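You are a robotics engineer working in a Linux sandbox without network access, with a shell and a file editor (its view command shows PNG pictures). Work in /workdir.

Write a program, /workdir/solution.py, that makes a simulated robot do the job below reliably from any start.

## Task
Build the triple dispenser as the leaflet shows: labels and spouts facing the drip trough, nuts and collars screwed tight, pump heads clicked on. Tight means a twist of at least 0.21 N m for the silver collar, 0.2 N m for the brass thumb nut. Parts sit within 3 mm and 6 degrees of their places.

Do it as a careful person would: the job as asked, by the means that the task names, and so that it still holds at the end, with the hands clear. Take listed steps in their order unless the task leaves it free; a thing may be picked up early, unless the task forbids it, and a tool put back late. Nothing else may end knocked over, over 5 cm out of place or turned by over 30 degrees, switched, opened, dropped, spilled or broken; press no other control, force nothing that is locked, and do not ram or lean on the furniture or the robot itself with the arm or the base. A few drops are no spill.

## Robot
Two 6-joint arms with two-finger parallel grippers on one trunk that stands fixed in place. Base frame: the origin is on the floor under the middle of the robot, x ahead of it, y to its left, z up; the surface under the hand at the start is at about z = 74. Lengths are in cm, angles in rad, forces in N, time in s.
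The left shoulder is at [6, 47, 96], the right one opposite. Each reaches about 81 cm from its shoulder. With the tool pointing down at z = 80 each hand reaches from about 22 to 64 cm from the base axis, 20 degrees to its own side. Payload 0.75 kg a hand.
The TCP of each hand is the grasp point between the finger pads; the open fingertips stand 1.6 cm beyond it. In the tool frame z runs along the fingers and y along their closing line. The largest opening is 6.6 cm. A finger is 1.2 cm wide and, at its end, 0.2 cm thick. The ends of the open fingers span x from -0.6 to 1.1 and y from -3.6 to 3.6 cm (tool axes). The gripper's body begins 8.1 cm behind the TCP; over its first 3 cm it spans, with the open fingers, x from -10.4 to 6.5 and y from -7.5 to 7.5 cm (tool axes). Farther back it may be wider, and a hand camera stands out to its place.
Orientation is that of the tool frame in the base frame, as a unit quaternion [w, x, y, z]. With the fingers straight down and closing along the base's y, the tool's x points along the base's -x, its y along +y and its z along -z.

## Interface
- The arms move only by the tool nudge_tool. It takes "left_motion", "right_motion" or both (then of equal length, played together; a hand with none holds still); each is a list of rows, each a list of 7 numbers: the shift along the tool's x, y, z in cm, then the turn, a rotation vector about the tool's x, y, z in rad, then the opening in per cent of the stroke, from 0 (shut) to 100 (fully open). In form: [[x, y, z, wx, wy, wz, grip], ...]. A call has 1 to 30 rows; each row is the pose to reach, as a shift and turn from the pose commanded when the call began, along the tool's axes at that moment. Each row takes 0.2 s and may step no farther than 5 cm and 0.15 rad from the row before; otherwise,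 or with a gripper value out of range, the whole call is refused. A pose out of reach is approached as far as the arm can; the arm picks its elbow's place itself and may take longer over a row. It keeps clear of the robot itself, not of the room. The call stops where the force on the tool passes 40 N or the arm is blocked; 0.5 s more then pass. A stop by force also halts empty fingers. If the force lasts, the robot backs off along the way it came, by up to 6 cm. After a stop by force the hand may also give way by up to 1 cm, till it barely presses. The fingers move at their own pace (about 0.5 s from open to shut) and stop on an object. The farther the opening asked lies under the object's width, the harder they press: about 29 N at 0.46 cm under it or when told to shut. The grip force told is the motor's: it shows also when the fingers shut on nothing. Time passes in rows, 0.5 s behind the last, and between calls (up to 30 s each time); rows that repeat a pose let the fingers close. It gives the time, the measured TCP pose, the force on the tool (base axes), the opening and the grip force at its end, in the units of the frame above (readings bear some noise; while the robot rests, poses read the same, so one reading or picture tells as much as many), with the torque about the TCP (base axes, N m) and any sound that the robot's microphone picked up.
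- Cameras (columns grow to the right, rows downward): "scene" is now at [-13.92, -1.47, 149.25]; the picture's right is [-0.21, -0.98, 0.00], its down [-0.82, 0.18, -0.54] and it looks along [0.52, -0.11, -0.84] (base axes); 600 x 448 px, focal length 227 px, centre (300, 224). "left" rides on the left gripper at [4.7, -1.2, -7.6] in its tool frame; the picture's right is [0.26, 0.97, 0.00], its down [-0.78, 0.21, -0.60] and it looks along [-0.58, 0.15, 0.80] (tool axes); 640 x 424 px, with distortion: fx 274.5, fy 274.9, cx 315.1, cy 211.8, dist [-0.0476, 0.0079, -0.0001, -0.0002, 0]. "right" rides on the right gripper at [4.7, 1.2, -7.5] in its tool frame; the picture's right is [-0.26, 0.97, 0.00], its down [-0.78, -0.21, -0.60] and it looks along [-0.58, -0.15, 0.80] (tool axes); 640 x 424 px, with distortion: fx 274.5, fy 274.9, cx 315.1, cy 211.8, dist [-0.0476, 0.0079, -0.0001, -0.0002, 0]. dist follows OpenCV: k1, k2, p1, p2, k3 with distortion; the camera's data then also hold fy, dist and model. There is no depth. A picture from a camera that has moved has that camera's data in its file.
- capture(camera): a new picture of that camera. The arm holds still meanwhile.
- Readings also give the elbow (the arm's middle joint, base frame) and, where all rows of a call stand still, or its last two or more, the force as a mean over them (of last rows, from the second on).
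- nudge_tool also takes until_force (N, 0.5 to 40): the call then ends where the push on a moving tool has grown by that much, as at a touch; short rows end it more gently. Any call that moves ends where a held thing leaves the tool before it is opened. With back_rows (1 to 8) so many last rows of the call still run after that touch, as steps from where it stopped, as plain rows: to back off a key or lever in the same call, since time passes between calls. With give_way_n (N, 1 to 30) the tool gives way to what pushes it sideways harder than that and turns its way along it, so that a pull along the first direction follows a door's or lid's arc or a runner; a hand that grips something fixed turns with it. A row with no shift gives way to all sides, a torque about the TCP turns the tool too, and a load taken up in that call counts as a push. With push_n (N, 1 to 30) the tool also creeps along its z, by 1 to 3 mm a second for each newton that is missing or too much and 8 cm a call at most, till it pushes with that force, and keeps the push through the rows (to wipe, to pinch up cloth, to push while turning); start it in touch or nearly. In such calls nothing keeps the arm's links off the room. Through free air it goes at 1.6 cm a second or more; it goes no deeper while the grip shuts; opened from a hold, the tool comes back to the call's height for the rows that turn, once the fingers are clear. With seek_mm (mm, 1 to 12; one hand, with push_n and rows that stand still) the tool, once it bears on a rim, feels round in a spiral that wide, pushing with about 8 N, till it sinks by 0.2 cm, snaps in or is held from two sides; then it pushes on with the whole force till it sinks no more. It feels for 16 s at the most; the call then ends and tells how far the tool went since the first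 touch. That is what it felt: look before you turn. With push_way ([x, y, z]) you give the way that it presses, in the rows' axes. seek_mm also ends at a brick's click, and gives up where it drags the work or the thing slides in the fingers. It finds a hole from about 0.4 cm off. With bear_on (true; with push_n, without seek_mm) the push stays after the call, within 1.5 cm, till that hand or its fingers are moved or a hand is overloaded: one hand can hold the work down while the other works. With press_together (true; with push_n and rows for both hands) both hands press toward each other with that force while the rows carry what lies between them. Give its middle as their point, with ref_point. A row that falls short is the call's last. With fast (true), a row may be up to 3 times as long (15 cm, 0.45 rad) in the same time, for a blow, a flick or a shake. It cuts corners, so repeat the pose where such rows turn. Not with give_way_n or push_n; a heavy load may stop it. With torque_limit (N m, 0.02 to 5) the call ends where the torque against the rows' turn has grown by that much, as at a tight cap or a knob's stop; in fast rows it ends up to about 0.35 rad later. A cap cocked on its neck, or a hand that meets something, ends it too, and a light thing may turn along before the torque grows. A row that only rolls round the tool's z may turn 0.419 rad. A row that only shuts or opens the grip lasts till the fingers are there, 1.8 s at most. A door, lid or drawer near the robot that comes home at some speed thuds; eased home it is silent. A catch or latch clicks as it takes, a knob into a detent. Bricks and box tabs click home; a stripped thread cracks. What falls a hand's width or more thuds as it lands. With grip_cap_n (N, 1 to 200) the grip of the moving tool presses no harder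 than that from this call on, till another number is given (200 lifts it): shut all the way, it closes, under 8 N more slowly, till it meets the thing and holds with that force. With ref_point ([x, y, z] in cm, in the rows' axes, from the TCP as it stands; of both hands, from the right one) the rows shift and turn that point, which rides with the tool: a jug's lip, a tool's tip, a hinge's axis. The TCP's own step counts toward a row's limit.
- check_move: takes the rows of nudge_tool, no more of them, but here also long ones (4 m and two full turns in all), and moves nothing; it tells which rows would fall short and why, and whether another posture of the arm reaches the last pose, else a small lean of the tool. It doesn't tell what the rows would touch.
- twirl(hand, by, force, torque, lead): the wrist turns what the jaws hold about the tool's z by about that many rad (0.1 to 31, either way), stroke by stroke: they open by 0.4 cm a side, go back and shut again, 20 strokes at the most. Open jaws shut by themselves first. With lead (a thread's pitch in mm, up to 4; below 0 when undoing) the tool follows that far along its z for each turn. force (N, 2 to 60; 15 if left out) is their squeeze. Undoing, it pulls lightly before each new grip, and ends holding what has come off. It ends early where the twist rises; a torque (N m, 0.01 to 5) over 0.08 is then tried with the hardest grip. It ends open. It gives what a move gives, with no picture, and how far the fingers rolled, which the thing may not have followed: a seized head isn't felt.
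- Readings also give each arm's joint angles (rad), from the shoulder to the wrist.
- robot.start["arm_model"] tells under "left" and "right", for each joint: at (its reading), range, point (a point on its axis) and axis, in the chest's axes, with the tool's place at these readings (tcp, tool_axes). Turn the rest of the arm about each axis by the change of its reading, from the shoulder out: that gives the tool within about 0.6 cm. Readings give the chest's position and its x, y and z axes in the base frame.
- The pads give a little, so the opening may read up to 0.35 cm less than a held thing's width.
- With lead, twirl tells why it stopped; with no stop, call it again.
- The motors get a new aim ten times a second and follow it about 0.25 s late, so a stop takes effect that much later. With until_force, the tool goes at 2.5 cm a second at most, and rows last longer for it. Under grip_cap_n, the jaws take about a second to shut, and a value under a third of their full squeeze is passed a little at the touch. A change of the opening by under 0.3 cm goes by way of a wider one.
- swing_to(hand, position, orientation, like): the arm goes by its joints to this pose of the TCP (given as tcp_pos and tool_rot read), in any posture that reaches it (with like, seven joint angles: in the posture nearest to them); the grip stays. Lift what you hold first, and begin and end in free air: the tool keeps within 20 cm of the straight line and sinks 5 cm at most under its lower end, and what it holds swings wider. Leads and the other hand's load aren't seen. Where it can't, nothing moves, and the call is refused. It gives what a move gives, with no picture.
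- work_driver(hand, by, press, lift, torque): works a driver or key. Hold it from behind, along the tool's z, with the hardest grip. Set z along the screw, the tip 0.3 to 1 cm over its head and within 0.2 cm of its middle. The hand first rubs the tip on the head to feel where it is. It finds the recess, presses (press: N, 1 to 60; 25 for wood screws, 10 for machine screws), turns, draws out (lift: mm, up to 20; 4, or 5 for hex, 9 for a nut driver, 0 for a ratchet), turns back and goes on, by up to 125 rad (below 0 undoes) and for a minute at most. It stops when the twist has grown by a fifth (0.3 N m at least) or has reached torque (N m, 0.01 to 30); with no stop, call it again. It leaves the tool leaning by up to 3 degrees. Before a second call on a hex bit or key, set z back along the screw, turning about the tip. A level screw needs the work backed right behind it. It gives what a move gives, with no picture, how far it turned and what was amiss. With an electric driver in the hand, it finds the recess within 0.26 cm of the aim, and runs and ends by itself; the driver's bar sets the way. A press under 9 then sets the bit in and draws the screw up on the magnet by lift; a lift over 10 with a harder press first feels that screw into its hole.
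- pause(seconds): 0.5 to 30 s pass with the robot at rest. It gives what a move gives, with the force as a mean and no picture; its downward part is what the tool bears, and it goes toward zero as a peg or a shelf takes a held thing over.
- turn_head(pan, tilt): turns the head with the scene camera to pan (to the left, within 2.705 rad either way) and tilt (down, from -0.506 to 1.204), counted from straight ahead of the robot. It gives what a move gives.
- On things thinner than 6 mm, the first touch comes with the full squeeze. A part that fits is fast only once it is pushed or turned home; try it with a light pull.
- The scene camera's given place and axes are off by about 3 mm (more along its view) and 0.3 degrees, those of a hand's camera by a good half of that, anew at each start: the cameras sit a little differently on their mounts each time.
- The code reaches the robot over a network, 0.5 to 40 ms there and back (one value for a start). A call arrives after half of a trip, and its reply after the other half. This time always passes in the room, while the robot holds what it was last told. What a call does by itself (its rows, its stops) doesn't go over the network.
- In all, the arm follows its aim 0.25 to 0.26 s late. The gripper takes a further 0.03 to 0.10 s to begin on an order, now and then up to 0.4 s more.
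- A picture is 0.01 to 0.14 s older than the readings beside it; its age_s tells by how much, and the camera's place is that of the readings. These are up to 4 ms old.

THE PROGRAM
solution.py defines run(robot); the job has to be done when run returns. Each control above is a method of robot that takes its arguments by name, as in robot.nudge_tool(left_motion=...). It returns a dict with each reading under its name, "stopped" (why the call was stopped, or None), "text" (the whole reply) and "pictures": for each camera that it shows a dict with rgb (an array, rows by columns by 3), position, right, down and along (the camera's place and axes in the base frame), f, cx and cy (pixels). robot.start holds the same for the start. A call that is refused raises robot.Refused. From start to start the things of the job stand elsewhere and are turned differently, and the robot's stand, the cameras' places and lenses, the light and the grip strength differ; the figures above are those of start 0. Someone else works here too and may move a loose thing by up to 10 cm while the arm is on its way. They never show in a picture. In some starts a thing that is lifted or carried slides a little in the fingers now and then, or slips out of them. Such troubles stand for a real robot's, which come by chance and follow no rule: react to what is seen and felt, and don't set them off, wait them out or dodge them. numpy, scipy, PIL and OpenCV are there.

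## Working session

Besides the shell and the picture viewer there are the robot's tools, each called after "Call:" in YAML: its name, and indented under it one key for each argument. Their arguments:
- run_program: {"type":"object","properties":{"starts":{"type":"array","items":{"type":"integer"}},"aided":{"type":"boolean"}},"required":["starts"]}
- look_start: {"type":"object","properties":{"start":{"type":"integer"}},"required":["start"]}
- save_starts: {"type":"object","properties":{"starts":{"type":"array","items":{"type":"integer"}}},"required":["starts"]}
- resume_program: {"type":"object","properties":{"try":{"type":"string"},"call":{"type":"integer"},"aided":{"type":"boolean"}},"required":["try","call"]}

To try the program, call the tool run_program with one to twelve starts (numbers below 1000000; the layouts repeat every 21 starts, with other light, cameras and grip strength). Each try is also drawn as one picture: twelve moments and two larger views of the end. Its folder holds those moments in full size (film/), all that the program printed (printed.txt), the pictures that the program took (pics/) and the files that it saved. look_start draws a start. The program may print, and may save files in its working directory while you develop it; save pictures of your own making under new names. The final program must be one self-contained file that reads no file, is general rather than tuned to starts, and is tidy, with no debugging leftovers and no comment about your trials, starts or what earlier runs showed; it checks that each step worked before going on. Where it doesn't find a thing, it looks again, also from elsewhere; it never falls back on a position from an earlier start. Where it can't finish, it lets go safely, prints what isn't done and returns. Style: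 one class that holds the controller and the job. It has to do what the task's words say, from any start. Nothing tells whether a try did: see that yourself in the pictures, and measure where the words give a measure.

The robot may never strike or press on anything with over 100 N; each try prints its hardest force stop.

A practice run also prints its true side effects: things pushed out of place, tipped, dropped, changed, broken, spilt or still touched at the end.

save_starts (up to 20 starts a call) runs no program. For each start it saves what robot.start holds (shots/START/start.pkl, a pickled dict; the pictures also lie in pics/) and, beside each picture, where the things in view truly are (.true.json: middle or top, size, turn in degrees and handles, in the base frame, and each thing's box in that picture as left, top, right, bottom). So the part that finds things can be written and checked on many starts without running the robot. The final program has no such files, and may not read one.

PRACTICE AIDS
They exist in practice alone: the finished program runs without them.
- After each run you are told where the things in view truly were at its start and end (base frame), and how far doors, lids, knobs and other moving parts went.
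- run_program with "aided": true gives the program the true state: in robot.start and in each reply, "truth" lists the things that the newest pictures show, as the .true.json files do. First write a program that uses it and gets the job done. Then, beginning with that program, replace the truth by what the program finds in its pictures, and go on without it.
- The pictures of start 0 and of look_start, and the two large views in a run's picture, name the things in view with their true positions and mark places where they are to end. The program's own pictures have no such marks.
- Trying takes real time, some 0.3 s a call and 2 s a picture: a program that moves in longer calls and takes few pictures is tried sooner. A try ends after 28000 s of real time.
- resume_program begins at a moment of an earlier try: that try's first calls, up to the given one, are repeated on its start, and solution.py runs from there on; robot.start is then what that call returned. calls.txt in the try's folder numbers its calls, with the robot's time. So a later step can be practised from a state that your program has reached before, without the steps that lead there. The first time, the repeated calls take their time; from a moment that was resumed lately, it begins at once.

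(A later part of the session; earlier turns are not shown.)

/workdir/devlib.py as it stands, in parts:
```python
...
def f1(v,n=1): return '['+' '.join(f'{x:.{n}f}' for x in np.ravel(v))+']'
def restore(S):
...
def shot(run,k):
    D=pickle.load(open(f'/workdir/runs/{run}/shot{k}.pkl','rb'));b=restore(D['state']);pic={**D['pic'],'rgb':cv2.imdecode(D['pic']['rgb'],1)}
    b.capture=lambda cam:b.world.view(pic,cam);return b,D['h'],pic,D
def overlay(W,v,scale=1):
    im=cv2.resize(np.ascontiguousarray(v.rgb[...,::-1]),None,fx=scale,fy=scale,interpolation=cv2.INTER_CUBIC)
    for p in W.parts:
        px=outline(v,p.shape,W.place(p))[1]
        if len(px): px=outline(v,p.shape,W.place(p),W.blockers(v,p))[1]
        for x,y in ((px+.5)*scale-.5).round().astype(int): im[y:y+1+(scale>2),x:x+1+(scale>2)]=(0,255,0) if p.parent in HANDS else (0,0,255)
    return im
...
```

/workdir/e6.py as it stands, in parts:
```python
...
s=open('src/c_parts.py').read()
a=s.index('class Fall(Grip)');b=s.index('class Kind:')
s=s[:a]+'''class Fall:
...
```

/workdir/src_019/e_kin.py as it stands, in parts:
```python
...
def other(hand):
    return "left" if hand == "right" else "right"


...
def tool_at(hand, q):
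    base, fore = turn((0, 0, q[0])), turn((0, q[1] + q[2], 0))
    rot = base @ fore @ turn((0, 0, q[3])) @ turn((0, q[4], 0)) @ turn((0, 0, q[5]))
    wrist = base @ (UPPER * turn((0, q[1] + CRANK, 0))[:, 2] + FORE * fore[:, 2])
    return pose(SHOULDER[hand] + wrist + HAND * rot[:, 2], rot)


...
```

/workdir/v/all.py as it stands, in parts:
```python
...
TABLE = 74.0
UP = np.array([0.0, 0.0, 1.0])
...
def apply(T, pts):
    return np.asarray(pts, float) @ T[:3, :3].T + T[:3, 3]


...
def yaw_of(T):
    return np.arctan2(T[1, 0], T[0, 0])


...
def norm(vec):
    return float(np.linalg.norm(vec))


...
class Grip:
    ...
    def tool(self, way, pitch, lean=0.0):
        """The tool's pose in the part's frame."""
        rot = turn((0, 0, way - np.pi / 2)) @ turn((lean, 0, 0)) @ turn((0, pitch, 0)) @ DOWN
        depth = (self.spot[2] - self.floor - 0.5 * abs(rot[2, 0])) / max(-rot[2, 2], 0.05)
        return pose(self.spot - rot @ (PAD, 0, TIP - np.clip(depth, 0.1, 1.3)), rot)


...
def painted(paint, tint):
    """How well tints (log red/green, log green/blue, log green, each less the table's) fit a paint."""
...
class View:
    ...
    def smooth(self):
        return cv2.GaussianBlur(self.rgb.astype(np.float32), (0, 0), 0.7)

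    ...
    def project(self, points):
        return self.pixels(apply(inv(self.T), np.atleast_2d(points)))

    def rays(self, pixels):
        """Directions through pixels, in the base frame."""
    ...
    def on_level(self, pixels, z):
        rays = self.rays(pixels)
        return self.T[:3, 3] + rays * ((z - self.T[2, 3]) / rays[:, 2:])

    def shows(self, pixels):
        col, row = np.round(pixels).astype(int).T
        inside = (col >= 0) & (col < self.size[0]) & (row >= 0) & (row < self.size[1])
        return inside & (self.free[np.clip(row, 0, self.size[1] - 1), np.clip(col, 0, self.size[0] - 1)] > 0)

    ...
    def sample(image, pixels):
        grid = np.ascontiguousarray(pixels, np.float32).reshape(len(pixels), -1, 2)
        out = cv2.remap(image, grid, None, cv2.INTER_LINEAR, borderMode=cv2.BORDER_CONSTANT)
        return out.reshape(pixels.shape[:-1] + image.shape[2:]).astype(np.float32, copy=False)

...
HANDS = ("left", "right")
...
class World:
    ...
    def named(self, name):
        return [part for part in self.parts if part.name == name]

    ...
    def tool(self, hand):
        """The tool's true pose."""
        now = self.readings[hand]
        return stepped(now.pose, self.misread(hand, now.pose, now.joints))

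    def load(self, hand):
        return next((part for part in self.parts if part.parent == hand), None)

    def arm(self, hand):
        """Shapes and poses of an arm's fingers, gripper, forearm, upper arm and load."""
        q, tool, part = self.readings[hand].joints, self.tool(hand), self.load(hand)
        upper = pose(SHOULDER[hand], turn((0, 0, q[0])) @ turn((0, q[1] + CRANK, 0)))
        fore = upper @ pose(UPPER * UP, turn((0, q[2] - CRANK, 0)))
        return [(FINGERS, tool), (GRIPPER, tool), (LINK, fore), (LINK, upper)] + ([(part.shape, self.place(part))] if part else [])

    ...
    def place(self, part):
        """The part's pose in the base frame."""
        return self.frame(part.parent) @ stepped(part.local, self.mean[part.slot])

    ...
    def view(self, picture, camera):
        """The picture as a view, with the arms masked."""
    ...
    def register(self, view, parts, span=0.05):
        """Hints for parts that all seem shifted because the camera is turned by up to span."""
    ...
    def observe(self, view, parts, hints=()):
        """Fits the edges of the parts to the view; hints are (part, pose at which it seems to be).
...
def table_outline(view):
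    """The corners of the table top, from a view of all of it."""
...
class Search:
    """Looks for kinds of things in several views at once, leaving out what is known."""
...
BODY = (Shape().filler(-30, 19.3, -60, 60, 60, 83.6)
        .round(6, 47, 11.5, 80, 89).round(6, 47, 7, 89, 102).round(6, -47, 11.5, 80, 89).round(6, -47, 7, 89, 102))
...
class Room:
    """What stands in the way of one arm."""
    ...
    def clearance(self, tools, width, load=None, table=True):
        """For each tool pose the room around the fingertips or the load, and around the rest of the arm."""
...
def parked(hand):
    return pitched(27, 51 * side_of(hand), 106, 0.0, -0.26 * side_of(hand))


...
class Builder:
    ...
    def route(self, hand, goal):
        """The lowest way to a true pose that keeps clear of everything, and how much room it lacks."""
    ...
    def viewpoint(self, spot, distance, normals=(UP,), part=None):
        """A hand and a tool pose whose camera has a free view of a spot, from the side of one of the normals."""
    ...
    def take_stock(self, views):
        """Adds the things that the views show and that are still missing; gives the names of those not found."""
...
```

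```bash
cd /workdir && cat > t70.py <<'E'
from devlib import *
import os,re
R={}
for d in sorted(glob.glob('runs/*/shot1.pkl')):
    run=d.split('/')[1];n=int(run.split('start')[1])
    try: b,h,pic,D=shot(run,1)
    except Exception as e: continue
    if h=='scene': R[n]=run
for n in sorted(R,key=lambda n:(n%21,n)):
    b,h,pic,D=shot(R[n],1);v=b.world.view(pic,h);t=table_outline(v);print(n%21,R[n],f1(t,0),f'{norm(t[1]-t[0]):.1f} {norm(t[2]-t[1]):.1f}')
E
OMP_NUM_THREADS=1 python3 t70.py; sed -n 1,94p src/d_view.py
```

```text
0 020_start0 [23 -75 95 -75 95 56 23 56] 71.8 130.5
0 018_start21 [22 -76 94 -76 94 55 22 55] 72.1 132.0
1 021_start1 [27 -60 99 -59 97 71 25 70] 71.6 130.3
1 018_start22 [27 -61 99 -60 98 71 26 70] 72.1 130.8
2 022_start2 [23 -60 94 -60 93 71 21 70] 71.4 130.3
2 018_start23 [21 -59 92 -60 93 70 22 71] 70.9 130.1
3 021_start3 [22 -80 94 -80 93 51 21 50] 71.7 130.7
3 018_start24 [22 -79 93 -79 93 50 22 50] 71.0 129.7
4 021_start4 [22 -60 94 -60 94 70 22 70] 71.5 130.4
4 018_start25 [22 -60 93 -60 92 71 21 71] 71.3 130.9
5 021_start5 [27 -77 99 -76 98 56 26 55] 72.3 131.4
5 018_start26 [27 -76 99 -75 98 56 26 55] 71.2 131.0
6 021_start6 [22 -71 93 -70 92 61 21 60] 71.3 130.8
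6 018_start27 [22 -71 95 -71 93 61 21 60] 72.2 131.4
7 022_start7 [22 -60 94 -60 92 71 21 70] 71.6 130.7
7 018_start28 [22 -61 93 -60 92 70 21 70] 71.3 130.4
8 018_start29 [22 -70 94 -70 94 61 22 61] 71.8 131.2
9 022_start9 [28 -66 100 -65 98 66 26 65] 72.1 131.0
9 018_start30 [27 -66 100 -66 100 66 27 66] 72.9 131.8
10 017_start10 [22 -70 93 -70 93 61 22 61] 70.8 130.6
10 018_start31 [22 -70 93 -69 92 60 21 60] 71.3 129.9
11 011_start11 [21 -60 93 -61 94 70 22 71] 71.8 130.9
11 019_start32 [22 -60 94 -59 93 72 21 71] 71.5 130.7
12 022_start12 [22 -65 93 -65 93 65 22 65] 71.4 130.0
12 019_start33 [22 -64 94 -64 94 66 22 66] 72.1 130.8
14 021_start14 [22 -71 94 -71 94 61 22 61] 72.1 131.6
16 022_start16 [21 -75 92 -75 92 55 21 55] 71.1 130.5
17 013_start17 [22 -70 94 -69 92 62 21 61] 71.4 130.8
18 017_start18 [26 -65 98 -65 98 66 26 66] 72.0 130.7
19 017_start19 [22 -76 96 -76 96 56 22 56] 73.2 131.8


# ------------------------------------------------------------------ pictures

FAINT, BINS, GAIN = 0.012, 12, 100


def ramp(value, low, high):
    return np.clip((value - low) / (high - low), 0, 1)


def painted(paint, tint):
    """How well tints (log red/green, log green/blue, log green, each less the table's) fit a paint."""
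    red, yellow, light = tint[..., 0], tint[..., 1], tint[..., 2]
    hue = red / np.maximum(yellow, 0.05)
    grey = ramp(yellow, -0.015, -0.045) * ramp(np.abs(red), 0.18, 0.12)
    return {
        "black": lambda: ramp(light, -0.55, -0.9) * ramp(np.abs(red), 0.2, 0.12) * ramp(yellow, 0.25, 0.15),
        "steel": lambda: grey * ramp(light, -1.15, -0.85),
        "white": lambda: grey * ramp(light, -0.9, -0.5),
        "brass": lambda: ramp(yellow, 0.15, 0.35) * ramp(hue, 0.5, 0.38) * ramp(red, 0.0, 0.04),
        "wood": lambda: ramp(yellow, 0.1, 0.25) * ramp(hue, 0.25, 0.36) * ramp(hue, 0.8, 0.62),
        "brown": lambda: ramp(red, 0.12, 0.25) * ramp(hue, 0.5, 0.65),
        "green": lambda: ramp(red, -0.1, -0.2) * ramp(yellow, -0.03, 0.03),
        "table": lambda: ramp(np.abs(yellow), 0.05, 0.025) * ramp(np.abs(red), 0.05, 0.025) * ramp(light, -0.9, -0.6),
    }[paint]()


class View:
    """A picture with its lens, its pose, its colour gradients and the readings it was taken at."""

    def __init__(self, picture, camera="scene", reading=None):
        self.camera, self.reading = camera, reading
        self.rgb = picture["rgb"]
        self.size = self.rgb.shape[1::-1]
        self.focal = np.array([picture["f"], picture.get("fy", picture["f"])])
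        self.centre = np.array([picture["cx"], picture["cy"]])
        self.dist = np.array(picture.get("dist", np.zeros(5)), float)
        u, _, vt = np.linalg.svd(np.c_[picture["right"], picture["down"], picture["along"]])
        self.T = self.given = pose(picture["position"], u @ vt)
        smooth = self.smooth()
        self.gx, self.gy = (np.rint(cv2.Sobel(smooth, cv2.CV_32F, *way, scale=GAIN / 8)).astype(np.int16) for way in ((1, 0), (0, 1)))
        self.level = (GAIN * (cv2.GaussianBlur(mean_of(smooth), (0, 0), 1.5) + 25)).astype(np.int16)
        self.free = np.zeros(self.rgb.shape[:2], np.uint8)
        self.free[3:-3, 3:-3] = 1

    def smooth(self):
        return cv2.GaussianBlur(self.rgb.astype(np.float32), (0, 0), 0.7)

    @cached_property
    def tint(self):
        """Each pixel's colour against that of the table."""
        log = np.log(self.smooth() + 4)
        tint = np.dstack([log[..., 0] - log[..., 1], log[..., 1] - log[..., 2], log[..., 1]])
        coarse = np.argwhere(self.free[::8, ::8])[:, ::-1] * 8
        spot = self.on_level(coarse, TABLE)
        on_table = (spot[:, 0] > 24) & (spot[:, 0] < 70) & (np.abs(spot[:, 1]) < 56) & (self.rays(coarse)[:, 2] < 0)
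        samples = self.sample(tint, coarse[on_table] if on_table.sum() > 30 else coarse)
        cream = samples[(np.abs(samples[:, 0] - 0.04) < 0.1) & (samples[:, 1] > 0.03) & (samples[:, 1] < 0.26)]
        cream = cream if len(cream) > 10 else samples
        return tint - np.median(cream[cream[:, 2] >= np.median(cream[:, 2]) - 0.1], 0)

    @cached_property
    def ridges(self):
        """Edge contrast from 0 to 255 at each pixel, for each direction of the edge's normal."""
        gx, gy, level = (image.astype(np.float32) for image in (self.gx, self.gy, self.level))
        xx, xy, yy = (mean_of(a * b) / level ** 2 for a, b in ((gx, gx), (gx, gy), (gy, gy)))
        across = [cv2.sqrt(np.abs(xx * float(np.cos(a) ** 2) + xy * float(np.sin(2 * a)) + yy * float(np.sin(a) ** 2)))
                  for a in np.arange(BINS) * np.pi / BINS]
        strength = [np.maximum(across[k] - 1.2 * across[k - BINS // 2], 0) for k in range(BINS)]
        return np.array([(255 * s / (s + 2 * FAINT)).astype(np.uint8) * self.free for s in strength])

    def pixels(self, local):
        """Pixels of points given in the camera's frame."""
        flat = local[:, :2] / np.maximum(local[:, 2:], 0.3)
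        r2 = np.minimum(flat[:, :1] ** 2 + flat[:, 1:] ** 2, 4.0)
        return self.centre + self.focal * flat * (1 + self.dist[0] * r2 + self.dist[1] * r2 * r2)

    def project(self, points):
        return self.pixels(apply(inv(self.T), np.atleast_2d(points)))

    def rays(self, pixels):
        """Directions through pixels, in the base frame."""
        bent = (np.atleast_2d(pixels) - self.centre) / self.focal
        flat = bent
        for _ in range(5):
            r2 = (flat ** 2).sum(1, keepdims=True)
            flat = bent / (1 + self.dist[0] * r2 + self.dist[1] * r2 * r2)
        return np.c_[flat, np.ones(len(flat))] @ self.T[:3, :3].T

    def on_level(self, pixels, z):
        rays = self.rays(pixels)
        return self.T[:3, 3] + rays * ((z - self.T[2, 3]) / rays[:, 2:])
```

```bash
cd /workdir && cat > t71.py <<'E'
from rp import *
ims=[]
for run in sys.argv[1:]:
    ks=[shot(run,k) for k in range(1,14)]
    b=ks[-1][0];W=b.world;views=[b2.world.view(pic,h) for b2,h,pic,D in ks]
    W.table=table_outline(views[0]);W.observe(views[-1],W.parts,W.register(views[-1],W.parts))
    b.take_stock(views)
    for n in ('leaflet','stand','rack'): T=W.place(W.named(n)[0]);print(run,n,f1(T[:3,3]),f'{np.degrees(yaw_of(T)):.0f}')
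    for k in (0,7,9): ims.append(cv2.resize(overlay(W,views[k]),(520,360)))
cv2.imwrite('v/a.png',np.vstack([np.hstack(ims[i:i+3]) for i in range(0,len(ims),3)]))
E
rm -f v/a.png; OMP_NUM_THREADS=1 python3 t71.py 022_start7 018_start28
```

```text
022_start7 leaflet [68.6 18.4 74.0] -85
022_start7 stand [56.9 -25.0 74.0] 88
022_start7 rack [46.7 4.3 74.0] -92
018_start28 leaflet [68.7 18.2 74.0] -85
018_start28 stand [56.9 -25.1 74.0] 87
018_start28 rack [46.7 4.1 74.0] -92
```

View /workdir/v/a.png

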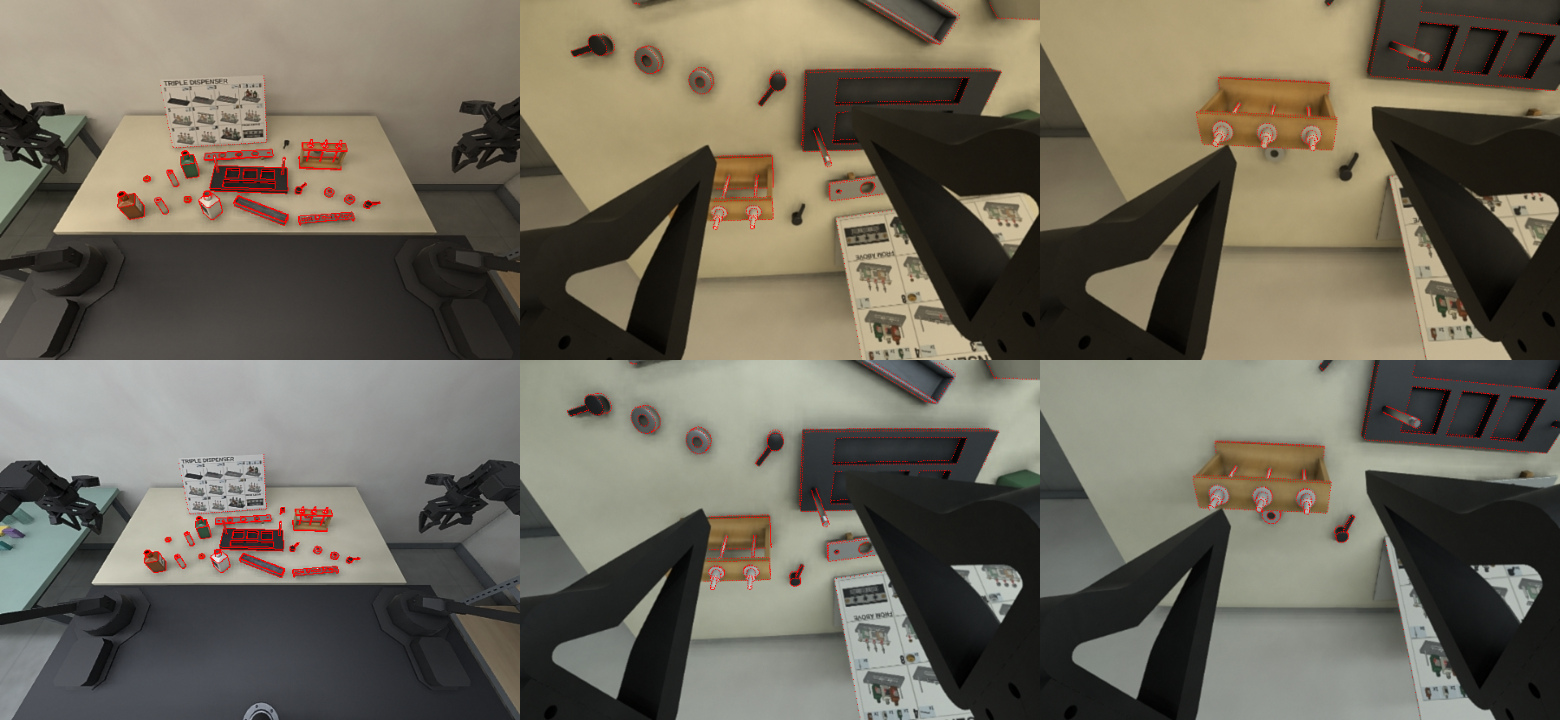

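```bash
cd /workdir && cat > t72.py <<'E'
from rp import *
old=Search.candidates
def cand(s,kind,rest,count):
    r=old(s,kind,rest,count)
    if kind.name in('head','collar'):
        print('  ',kind.name,*[f'{c:.2f}@{f1(T[:2,3],0)}' for c,T in old(s,kind,rest,14)[0]])
        P={'head':(68.7,-12,75.6),'collar':(65.2,-25.2,75.2)}[kind.name]
        for v,roof in zip(s.views,s.roofs):
            px=v.project(np.array(P)+(0,.9*(kind.name=='collar'),0))
            if v.shows(px)[0]: print('     ',v.camera,f1(px[0],0),f1(v.sample(v.tint,px),2),f1(painted(kind.paint,v.sample(v.tint,px)),2),v.sample(roof,px))
    return r
Search.candidates=cand
for run in sys.argv[1:]:
    ks=[shot(run,k) for k in range(1,14)]
    b=ks[-1][0];W=b.world;views=[b2.world.view(pic,h) for b2,h,pic,D in ks]
    W.table=table_outline(views[0]);W.observe(views[-1],W.parts,W.register(views[-1],W.parts))
    b.take_stock(views)
E
OMP_NUM_THREADS=1 python3 t72.py 022_start7 018_start28
```

```text
   head 0.73@[35 -39] 0.66@[41 -15] 0.61@[51 13] 0.60@[48 13] 0.58@[48 6] 0.58@[44 13] 0.56@[51 6] 0.54@[50 -2] 0.52@[35 -42] 0.52@[49 -4] 0.51@[47 -1] 0.49@[43 -4] 0.49@[48 10] 0.47@[43 10]
      scene [331 178] [0.03 0.04 -1.43] [1.00] [0.]
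      left [162 318] [0.01 -0.08 -1.26] [1.00] [0.]
      right [340 257] [0.00 0.01 -0.65] [0.28] [0.]
      right [349 317] [-0.00 -0.06 -0.99] [1.00] [0.]
      right [376 202] [0.05 0.04 -0.28] [0.00] [0.]
      right [474 318] [0.01 -0.04 -0.09] [0.00] [85.34902]
   collar 0.60@[83 40] 0.58@[29 -7] 0.53@[30 -3] 0.49@[35 7] 0.48@[37 -33] 0.43@[40 -26] 0.33@[32 1] 0.29@[22 49] 0.28@[22 56] 0.28@[22 53] 0.22@[22 62] 0.20@[23 35] 0.20@[23 20] 0.20@[23 40]
      scene [364 185] [0.20 0.34 -0.38] [0.00] [84.62069]
      right [269 245] [0.21 0.43 0.33] [0.00] [84.62069]
      right [287 302] [0.12 0.15 -0.21] [0.00] [84.62069]
      right [295 180] [0.02 0.04 0.70] [0.00] [0.]
      right [442 258] [-0.01 -0.05 -0.12] [1.00] [86.184715]
      right [416 305] [0.09 0.11 -0.37] [0.00] [84.62069]
   head 0.76@[41 -15] 0.75@[70 -12] 0.74@[35 -39] 0.62@[50 3] 0.61@[48 -4] 0.61@[48 5] 0.61@[50 -2] 0.60@[50 5] 0.59@[47 -2] 0.58@[35 7] 0.58@[50 12] 0.58@[48 3] 0.57@[50 -4] 0.56@[50 10]
      scene [326 186] [0.00 -0.01 -1.45] [1.00] [0.]
      left [159 319] [-0.04 -0.12 -1.33] [1.00] [0.]
      right [339 257] [-0.03 -0.12 -1.17] [1.00] [0.]
      right [349 316] [-0.02 -0.11 -1.06] [1.00] [0.]
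      right [372 203] [-0.04 -0.11 -1.14] [1.00] [0.]
      right [473 318] [0.01 -0.06 -0.09] [0.00] [86.18512]
   collar 0.82@[40 -26] 0.78@[37 -33] 0.77@[65 -25] 0.67@[83 40] 0.53@[29 -7] 0.47@[31 -2] 0.46@[35 6] 0.43@[33 3] 0.36@[30 -59] 0.35@[74 40] 0.32@[25 -59] 0.31@[22 37] 0.31@[39 -59] 0.30@[36 -59]
      scene [353 192] [0.19 0.31 -0.42] [0.00] [84.62088]
      right [268 245] [0.19 0.32 -0.21] [0.00] [84.62088]
      right [287 302] [0.06 0.05 -0.34] [0.00] [84.62088]
      right [292 182] [-0.03 -0.09 -0.26] [1.00] [0.]
      right [440 259] [-0.01 -0.08 0.03] [1.00] [86.162476]
      right [414 305] [0.03 -0.01 -0.29] [0.00] [84.62088]
```

```bash
cd /workdir && cat > t73.py <<'E'
from devlib import *
import os
def raw(v):
    log=np.log(v.smooth()+4);t=np.dstack([log[...,0]-log[...,1],log[...,1]-log[...,2],log[...,1]])
    c=np.argwhere(v.free[::8,::8])[:,::-1]*8;s=v.on_level(c,TABLE)
    on=(s[:,0]>24)&(s[:,0]<70)&(np.abs(s[:,1])<56)&(v.rays(c)[:,2]<0)
    return t,v.sample(t,c[on] if on.sum()>30 else c)
def mode(S):
    S=S[S[:,2]>np.percentile(S[:,2],40)]
    d=(cdist(S[::3,:2],S[:,:2])<.025).sum(1);m=S[::3][d.argmax()];return np.median(S[np.hypot(*(S[:,:2]-m[:2]).T)<.03],0)
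if __name__=='__main__':
  R={}
  for d in sorted(glob.glob('runs/*/shot13.pkl')):
    run=d.split('/')[1];R[int(run.split('start')[1])]=run
  for n in sorted(R):
    o=[]
    for ks in ((1,),(3,4,5,6,7),(9,10,11,12,13)):
        M=[];bad=0
        for k in ks:
            b,h,pic,D=shot(R[n],k);v=b.world.view(pic,h);t,S=raw(v);m=mode(S);M.append(m);ref=(t-v.tint)[0,0];bad+=norm((ref-m)*(1,1,.1))>.035
        M=np.array(M);o.append(f1(np.median(M,0),2)+f'±{np.ptp(M[:,1]):.2f}'+'!'*int(bad))
    print(n,*o)
E
OMP_NUM_THREADS=1 python3 t73.py; ls shots | wc -l; ls shots | tr '\n' ' '
```

```text
0 [0.04 0.12 5.27]±0.00 [0.02 0.11 5.37]±0.00 [0.08 0.15 5.07]±0.01
1 [0.06 0.17 5.10]±0.00 [0.07 0.18 5.20]±0.00 [0.06 0.17 5.06]±0.01
2 [0.05 0.14 5.19]±0.00 [0.02 0.12 5.26]±0.01 [0.05 0.13 5.12]±0.01
3 [0.06 0.12 5.29]±0.00 [0.02 0.10 5.39]±0.00 [0.02 0.09 5.42]±0.01
4 [0.03 0.10 5.37]±0.00 [0.01 0.10 5.33]±0.00 [0.01 0.11 5.35]±0.01
5 [0.04 0.15 5.25]±0.00 [0.00 0.14 5.47]±0.01 [0.05 0.16 5.30]±0.01
6 [0.02 0.11 5.36]±0.00 [0.05 0.13 5.38]±0.00 [0.07 0.14 5.32]±0.01
7 [0.09 0.20 5.09]±0.00 [0.05 0.18 5.24]±0.00 [0.09 0.28 5.14]±0.01!!!
9 [0.07 0.16 5.28]±0.00 [0.02 0.14 5.20]±0.00 [0.03 0.14 5.08]±0.02
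10 [-0.04 0.05 5.27]±0.00 [0.02 0.09 5.30]±0.00 [-0.01 0.07 5.12]±0.01
11 [0.05 0.11 5.08]±0.00 [0.06 0.14 5.06]±0.04 [0.07 0.16 4.98]±0.00
12 [0.11 0.20 5.27]±0.00 [0.05 0.18 5.25]±0.00 [0.07 0.19 5.26]±0.00
14 [0.04 0.15 5.18]±0.00 [0.05 0.16 5.41]±0.01 [0.07 0.16 5.30]±0.01
16 [0.03 0.11 5.32]±0.00 [0.04 0.11 5.30]±0.01 [0.01 0.10 5.21]±0.01
17 [0.02 0.10 5.41]±0.00 [0.01 0.09 5.31]±0.00 [0.03 0.12 5.10]±0.01
18 [0.04 0.11 5.13]±0.00 [0.07 0.14 5.25]±0.00 [0.07 0.14 5.07]±0.01
19 [0.10 0.22 5.26]±0.00 [0.04 0.18 5.35]±0.00 [0.08 0.20 5.17]±0.01
21 [0.06 0.18 5.20]±0.00 [0.06 0.17 5.27]±0.00 [0.04 0.14 5.15]±0.01
22 [0.05 0.16 5.22]±0.00 [0.08 0.18 5.16]±0.00 [0.05 0.16 5.16]±0.01
23 [0.02 0.09 5.25]±0.00 [0.02 0.09 5.33]±0.01 [0.02 0.10 5.20]±0.01
24 [0.04 0.11 5.34]±0.00 [0.00 0.11 5.35]±0.00 [0.02 0.14 5.23]±0.01
25 [0.02 0.13 5.21]±0.00 [0.06 0.14 5.16]±0.00 [0.02 0.12 5.27]±0.01
26 [0.06 0.15 5.19]±0.00 [0.02 0.14 5.35]±0.00 [0.02 0.13 5.21]±0.01
27 [0.05 0.17 5.38]±0.00 [-0.04 0.13 5.43]±0.01 [0.05 0.16 5.27]±0.01
28 [0.01 0.08 5.17]±0.00 [-0.04 0.07 5.20]±0.00 [-0.02 0.11 5.09]±0.01
29 [0.05 0.14 5.24]±0.00 [0.07 0.14 5.33]±0.00 [0.01 0.14 5.12]±0.01
30 [0.04 0.06 5.24]±0.00 [-0.03 0.06 5.30]±0.00 [0.01 0.08 5.24]±0.01
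31 [-0.06 0.12 5.26]±0.00 [-0.03 0.13 5.27]±0.00 [0.06 0.19 5.11]±0.01
32 [0.02 0.12 5.14]±0.00 [-0.02 0.09 5.33]±0.00 [0.03 0.13 5.12]±0.01
33 [-0.01 0.13 5.23]±0.00 [-0.02 0.12 5.16]±0.00 [0.02 0.13 5.22]±0.00
20
0 1 10 11 12 13 14 15 16 17 18 19 2 3 4 5 6 7 8 9 
```

```bash
cd /workdir && ls runs/022_start16/state* | tr '\n' ' '; cat > t74.py <<'E'
from devlib import *
run='022_start16';P=pickle.load(open(f'runs/{run}/plays.pkl','rb'))
for n in (44,66):
    for p in P:
        if n-2<=p['n']<=n: print(p['n'],p['h'],p['fn'][-5:],f1(tool_at(p['h'],p['q0'])[:3,3]),f1(p['q0'],2),'->',f1(tool_at(p['h'],p['q'])[:3,3]),f1(p['q'],2),'goal',f1(tool_at(p['h'],p['aims'][-1])[:3,3]),len(p['aims']))
    S=pickle.load(open(f'runs/{run}/state{n}.pkl','rb'));b=restore(S);W=b.world
    for h in HANDS:
        print(' ',h,f1(W.tool(h)[:3,3]),f1(W.readings[h].joints,2),'z',f1(W.tool(h)[:3,2],2),'x',f1(W.tool(h)[:3,0],2),'apart',Room(W,h,W.parts+[BODY],W.arm(other(h))).clearance([W.tool(h)],6.6,None,False))
    p=[p for p in P if p['n']==n][0];h=p['h']
    A=Room(W,h,W.parts+[BODY],W.arm(other(h)));print(f1(np.minimum(*A.clearance([tool_at(h,q) for q in p['aims']],6.6,None,False))))
E
OMP_NUM_THREADS=1 python3 t74.py; cat src/e_kin.py
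```

```text
runs/022_start16/state103.pkl runs/022_start16/state111.pkl runs/022_start16/state121.pkl runs/022_start16/state32.pkl runs/022_start16/state43.pkl runs/022_start16/state44.pkl runs/022_start16/state54.pkl runs/022_start16/state65.pkl runs/022_start16/state66.pkl runs/022_start16/state75.pkl runs/022_start16/state87.pkl runs/022_start16/state95.pkl 42 left ['views_of', 'look_from', 'travel', 'follow', 'drive'] [27.6 50.9 106.2] [0.16 -0.47 2.02 0.02 1.58 0.40] -> [29.4 -2.3 94.5] [-1.09 0.60 1.09 -0.09 1.31 0.64] goal [29.4 -2.8 95.3] 18
  left [29.5 -1.9 94.3] [-1.09 0.60 1.08 -0.09 1.32 0.65] z [-0.03 -0.16 -0.99] x [0.17 0.97 -0.16] apart (array([3.]), array([-0.79125455]))
  right [29.4 -19.4 99.3] [0.89 0.19 1.57 -0.02 1.60 0.07] z [-0.14 -0.19 -0.97] x [-0.68 -0.69 0.24] apart (array([3.]), array([-0.20239634]))


# ------------------------------------------------------------------ arm geometry

UPPER, FORE, HAND, CRANK = 30.59, 30.0, 19.97, 0.196
SHOULDER = {"left": np.array([6.0, 47.0, 96.0]), "right": np.array([6.0, -47.0, 96.0])}


def other(hand):
    return "left" if hand == "right" else "right"


def side_of(hand):
    return 1 if hand == "left" else -1


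def joints_of(hand, readings):
    """The six joint angles, with the left arm's counted like the right arm's."""
    q = np.delete(np.asarray(readings, float), 2)
    return q * (-1, 1, 1, -1, 1, -1) if hand == "left" else q


def tool_at(hand, q):
    base, fore = turn((0, 0, q[0])), turn((0, q[1] + q[2], 0))
    rot = base @ fore @ turn((0, 0, q[3])) @ turn((0, q[4], 0)) @ turn((0, 0, q[5]))
    wrist = base @ (UPPER * turn((0, q[1] + CRANK, 0))[:, 2] + FORE * fore[:, 2])
    return pose(SHOULDER[hand] + wrist + HAND * rot[:, 2], rot)


def wrist_of(T):
    return T[:3, 3] - HAND * T[:3, 2]


def within_reach(hand, T):
    """T, drawn toward the shoulder as far as needed."""
    span = wrist_of(T) - SHOULDER[hand]
    return shifted(T, span * min(60.35 / norm(span) - 1, 0))


def joints_for(hand, T):
    """Joint angles that put the tool at T, elbow up; None where it is out of reach."""
    wrist = wrist_of(T) - SHOULDER[hand]
    span = norm(wrist)
    if not 12 < span < UPPER + FORE:
        return None
    bend = np.arccos((span ** 2 - UPPER ** 2 - FORE ** 2) / (2 * UPPER * FORE))
    upper = np.arccos(wrist[2] / span) - np.arctan2(FORE * np.sin(bend), UPPER + FORE * np.cos(bend))
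    base = np.arctan2(wrist[1], wrist[0])
    rest = (turn((0, 0, base)) @ turn((0, upper + bend, 0))).T @ T[:3, :3]
    return np.array([base, upper - CRANK, bend + CRANK, np.arctan2(rest[1, 2], rest[0, 2]),
                     np.arccos(np.clip(rest[2, 2], -1, 1)), np.arctan2(rest[2, 1], -rest[2, 0])])


LOWEST = np.array([-2.95, -1.7, 0.3, -2.0, 0.2, -2.95])
HIGHEST = np.array([2.95, 1.215, 3.0, 2.0, 2.15, 2.95])
STOPS = (-3.05, -1.8, CRANK + 0.08, -3.05, 0.05, -3.05), (3.05, 1.22, 3.1, 3.05, 2.19, 3.05)


def posture(hand, T):
    """Joint angles for T that keep clear of the joints' ends and of a straight wrist, else None."""
    q = joints_for(hand, T)
    return q if q is not None and (q > LOWEST).all() and (q < HIGHEST).all() else None


def jacobian(hand, q, point=None):
    """The step of the tool, about a point on it, for each joint's turn."""
    base = turn((0, 0, q[0]))
    fore = base @ turn((0, q[1] + q[2], 0))
    tool = tool_at(hand, q)
    elbow = SHOULDER[hand] + UPPER * (base @ turn((0, q[1] + CRANK, 0)))[:, 2]
    wrist = elbow + FORE * fore[:, 2]
    axes = np.array([UP, base[:, 1], base[:, 1], fore[:, 2], fore @ turn((0, 0, q[3]))[:, 1], tool[:3, 2]])
    pivots = np.array([SHOULDER[hand], SHOULDER[hand], elbow, wrist, wrist, wrist])
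    return np.vstack([np.cross(axes, (tool[:3, 3] if point is None else point) - pivots).T, axes.T])


def lag_of(q):
    """How far each command has to lead its joint: the steady part, and the part due to friction."""
    upper, fore = np.sin([q[1] + CRANK, q[1] + q[2]])
    levers = np.array([1, upper, fore, fore * np.cos(q[4]) + np.cos(q[1] + q[2]) * np.cos(q[3]) * np.sin(q[4])])
    steady = np.array([0, levers @ (-1.1, -15.8, -9.6, -2.1), levers @ (-2.1, 0.5, -6.4, -3.3), 4 * q[3], 1.2 * q[4] - 1.4, 0])
    friction = np.array([2.6, max(6, levers @ (6.8, 9.1, 2.2, 0.7)), levers @ (4.9, -2.4, 2.6, 2.4), 2, 2.6, 2.4])
    return steady / 1000, friction / 1000Traceback (most recent call last):
  File "/workdir/t74.py", line 9, in <module>
    p=[p for p in P if p['n']==n][0];h=p['h']
      ~~~~~~~~~~~~~~~~~~~~~~~~~~~^^^
IndexError: list index out of range
```

```bash
cd /workdir && cat > t74.py <<'E'
from devlib import *
run='022_start16'
for n,name in ((43,'grid'),(65,'sleeve')):
    for m in (n,n+1):
        b=restore(pickle.load(open(f'runs/{run}/state{m}.pkl','rb')));W=b.world
        for h in HANDS:
            print(m,h,f1(W.tool(h)[:3,3]),f1(W.readings[h].joints,2),'z',f1(W.tool(h)[:3,2],2),'x',f1(W.tool(h)[:3,0],2),'apart',f1(Room(W,h,W.parts+[BODY],W.arm(other(h))).clearance([W.tool(h)],6.6,None,False)))
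    b=restore(pickle.load(open(f'runs/{run}/state{n}.pkl','rb')));W=b.world;part=W.named(name)[0]
    h,T=b.viewpoint(apply(W.place(part),part.shape.middle),34,[UP],part);lack,tools=b.route(h,T);print('goal',h,f1(T[:3,3]),lack)
    A=Room(W,h,W.parts+[BODY],W.arm(other(h)));print(f1(np.minimum(*A.clearance(tools,6.6,None,False))))
    lack,tools=b.route(other(h),parked(other(h)));A=Room(W,other(h),W.parts+[BODY],W.arm(h));print('park',lack,f1(np.minimum(*A.clearance(tools,6.6,None,False))))
E
OMP_NUM_THREADS=1 python3 t74.py
```

```text
43 left [29.3 -2.1 94.5] [-1.09 0.60 1.09 -0.09 1.31 0.64] z [-0.03 -0.17 -0.98] x [0.17 0.97 -0.17] apart [0.2 -6.2]
43 right [29.9 -5.2 95.2] [1.06 0.77 0.80 -0.00 1.91 -0.00] z [-0.17 -0.30 -0.94] x [-0.47 -0.81 0.34] apart [-0.8 -6.0]
44 left [29.5 -1.9 94.3] [-1.09 0.60 1.08 -0.09 1.32 0.65] z [-0.03 -0.16 -0.99] x [0.17 0.97 -0.16] apart [3.0 -0.8]
44 right [29.4 -19.4 99.3] [0.89 0.19 1.57 -0.02 1.60 0.07] z [-0.14 -0.19 -0.97] x [-0.68 -0.69 0.24] apart [3.0 -0.2]
goal right [41.6 -55.8 100.8] -0.7000000000000002
[-6.0 -5.8 -4.3 -4.0 -3.8 -3.4 -3.5 -3.4 -3.4 -2.7 -1.8 -1.1 0.1 1.4 2.8 3.0 3.0 3.0 3.0 3.0 3.0 3.0 3.0 3.0 3.0 3.0 3.0 3.0 3.0 3.0 3.0 3.0 3.0 3.0 3.0 3.0 3.0 3.0 3.0 3.0]
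park -0.7000000000000002 [-6.2 -5.4 -4.8 -4.5 -4.1 -4.6 -4.8 -3.8 -3.6 -3.4 -2.2 -0.8 0.7 2.4 3.0 3.0 3.0 3.0 3.0 3.0 3.0 3.0 3.0 3.0 3.0 3.0 3.0 3.0 3.0 3.0 3.0 3.0 3.0]
65 left [33.6 17.5 95.0] [-0.81 0.44 1.36 -0.03 1.68 -0.14] z [-0.26 0.22 -0.94] x [-0.72 0.60 0.34] apart [0.3 -3.2]
65 right [29.4 12.1 92.6] [1.17 0.79 0.85 0.11 1.06 -0.27] z [0.07 0.42 -0.91] x [-0.16 -0.89 -0.42] apart [1.9 -2.7]
66 left [32.2 26.3 99.3] [-0.68 0.13 1.66 0.01 1.61 -0.11] z [-0.21 0.16 -0.96] x [-0.80 0.53 0.26] apart [3.0 -0.4]
66 right [29.6 12.0 92.3] [1.16 0.80 0.85 0.11 1.06 -0.28] z [0.07 0.41 -0.91] x [-0.16 -0.89 -0.42] apart [3.0 -1.0]
goal left [35.0 24.4 103.4] -0.7000000000000002
[-3.2 -2.7 -2.7 -2.9 -3.0 -2.2 -1.3 -0.2]
park -0.7000000000000002 [-2.7 -2.6 -1.9 -1.2 -0.5 0.3 1.5 2.7 3.0 3.0 3.0 3.0 3.0 3.0 3.0 3.0 3.0 3.0 3.0 3.0 3.0 3.0 3.0 3.0 3.0 3.0 3.0 3.0 3.0 3.0 3.0 3.0 3.0 3.0 3.0 3.0 3.0]
```

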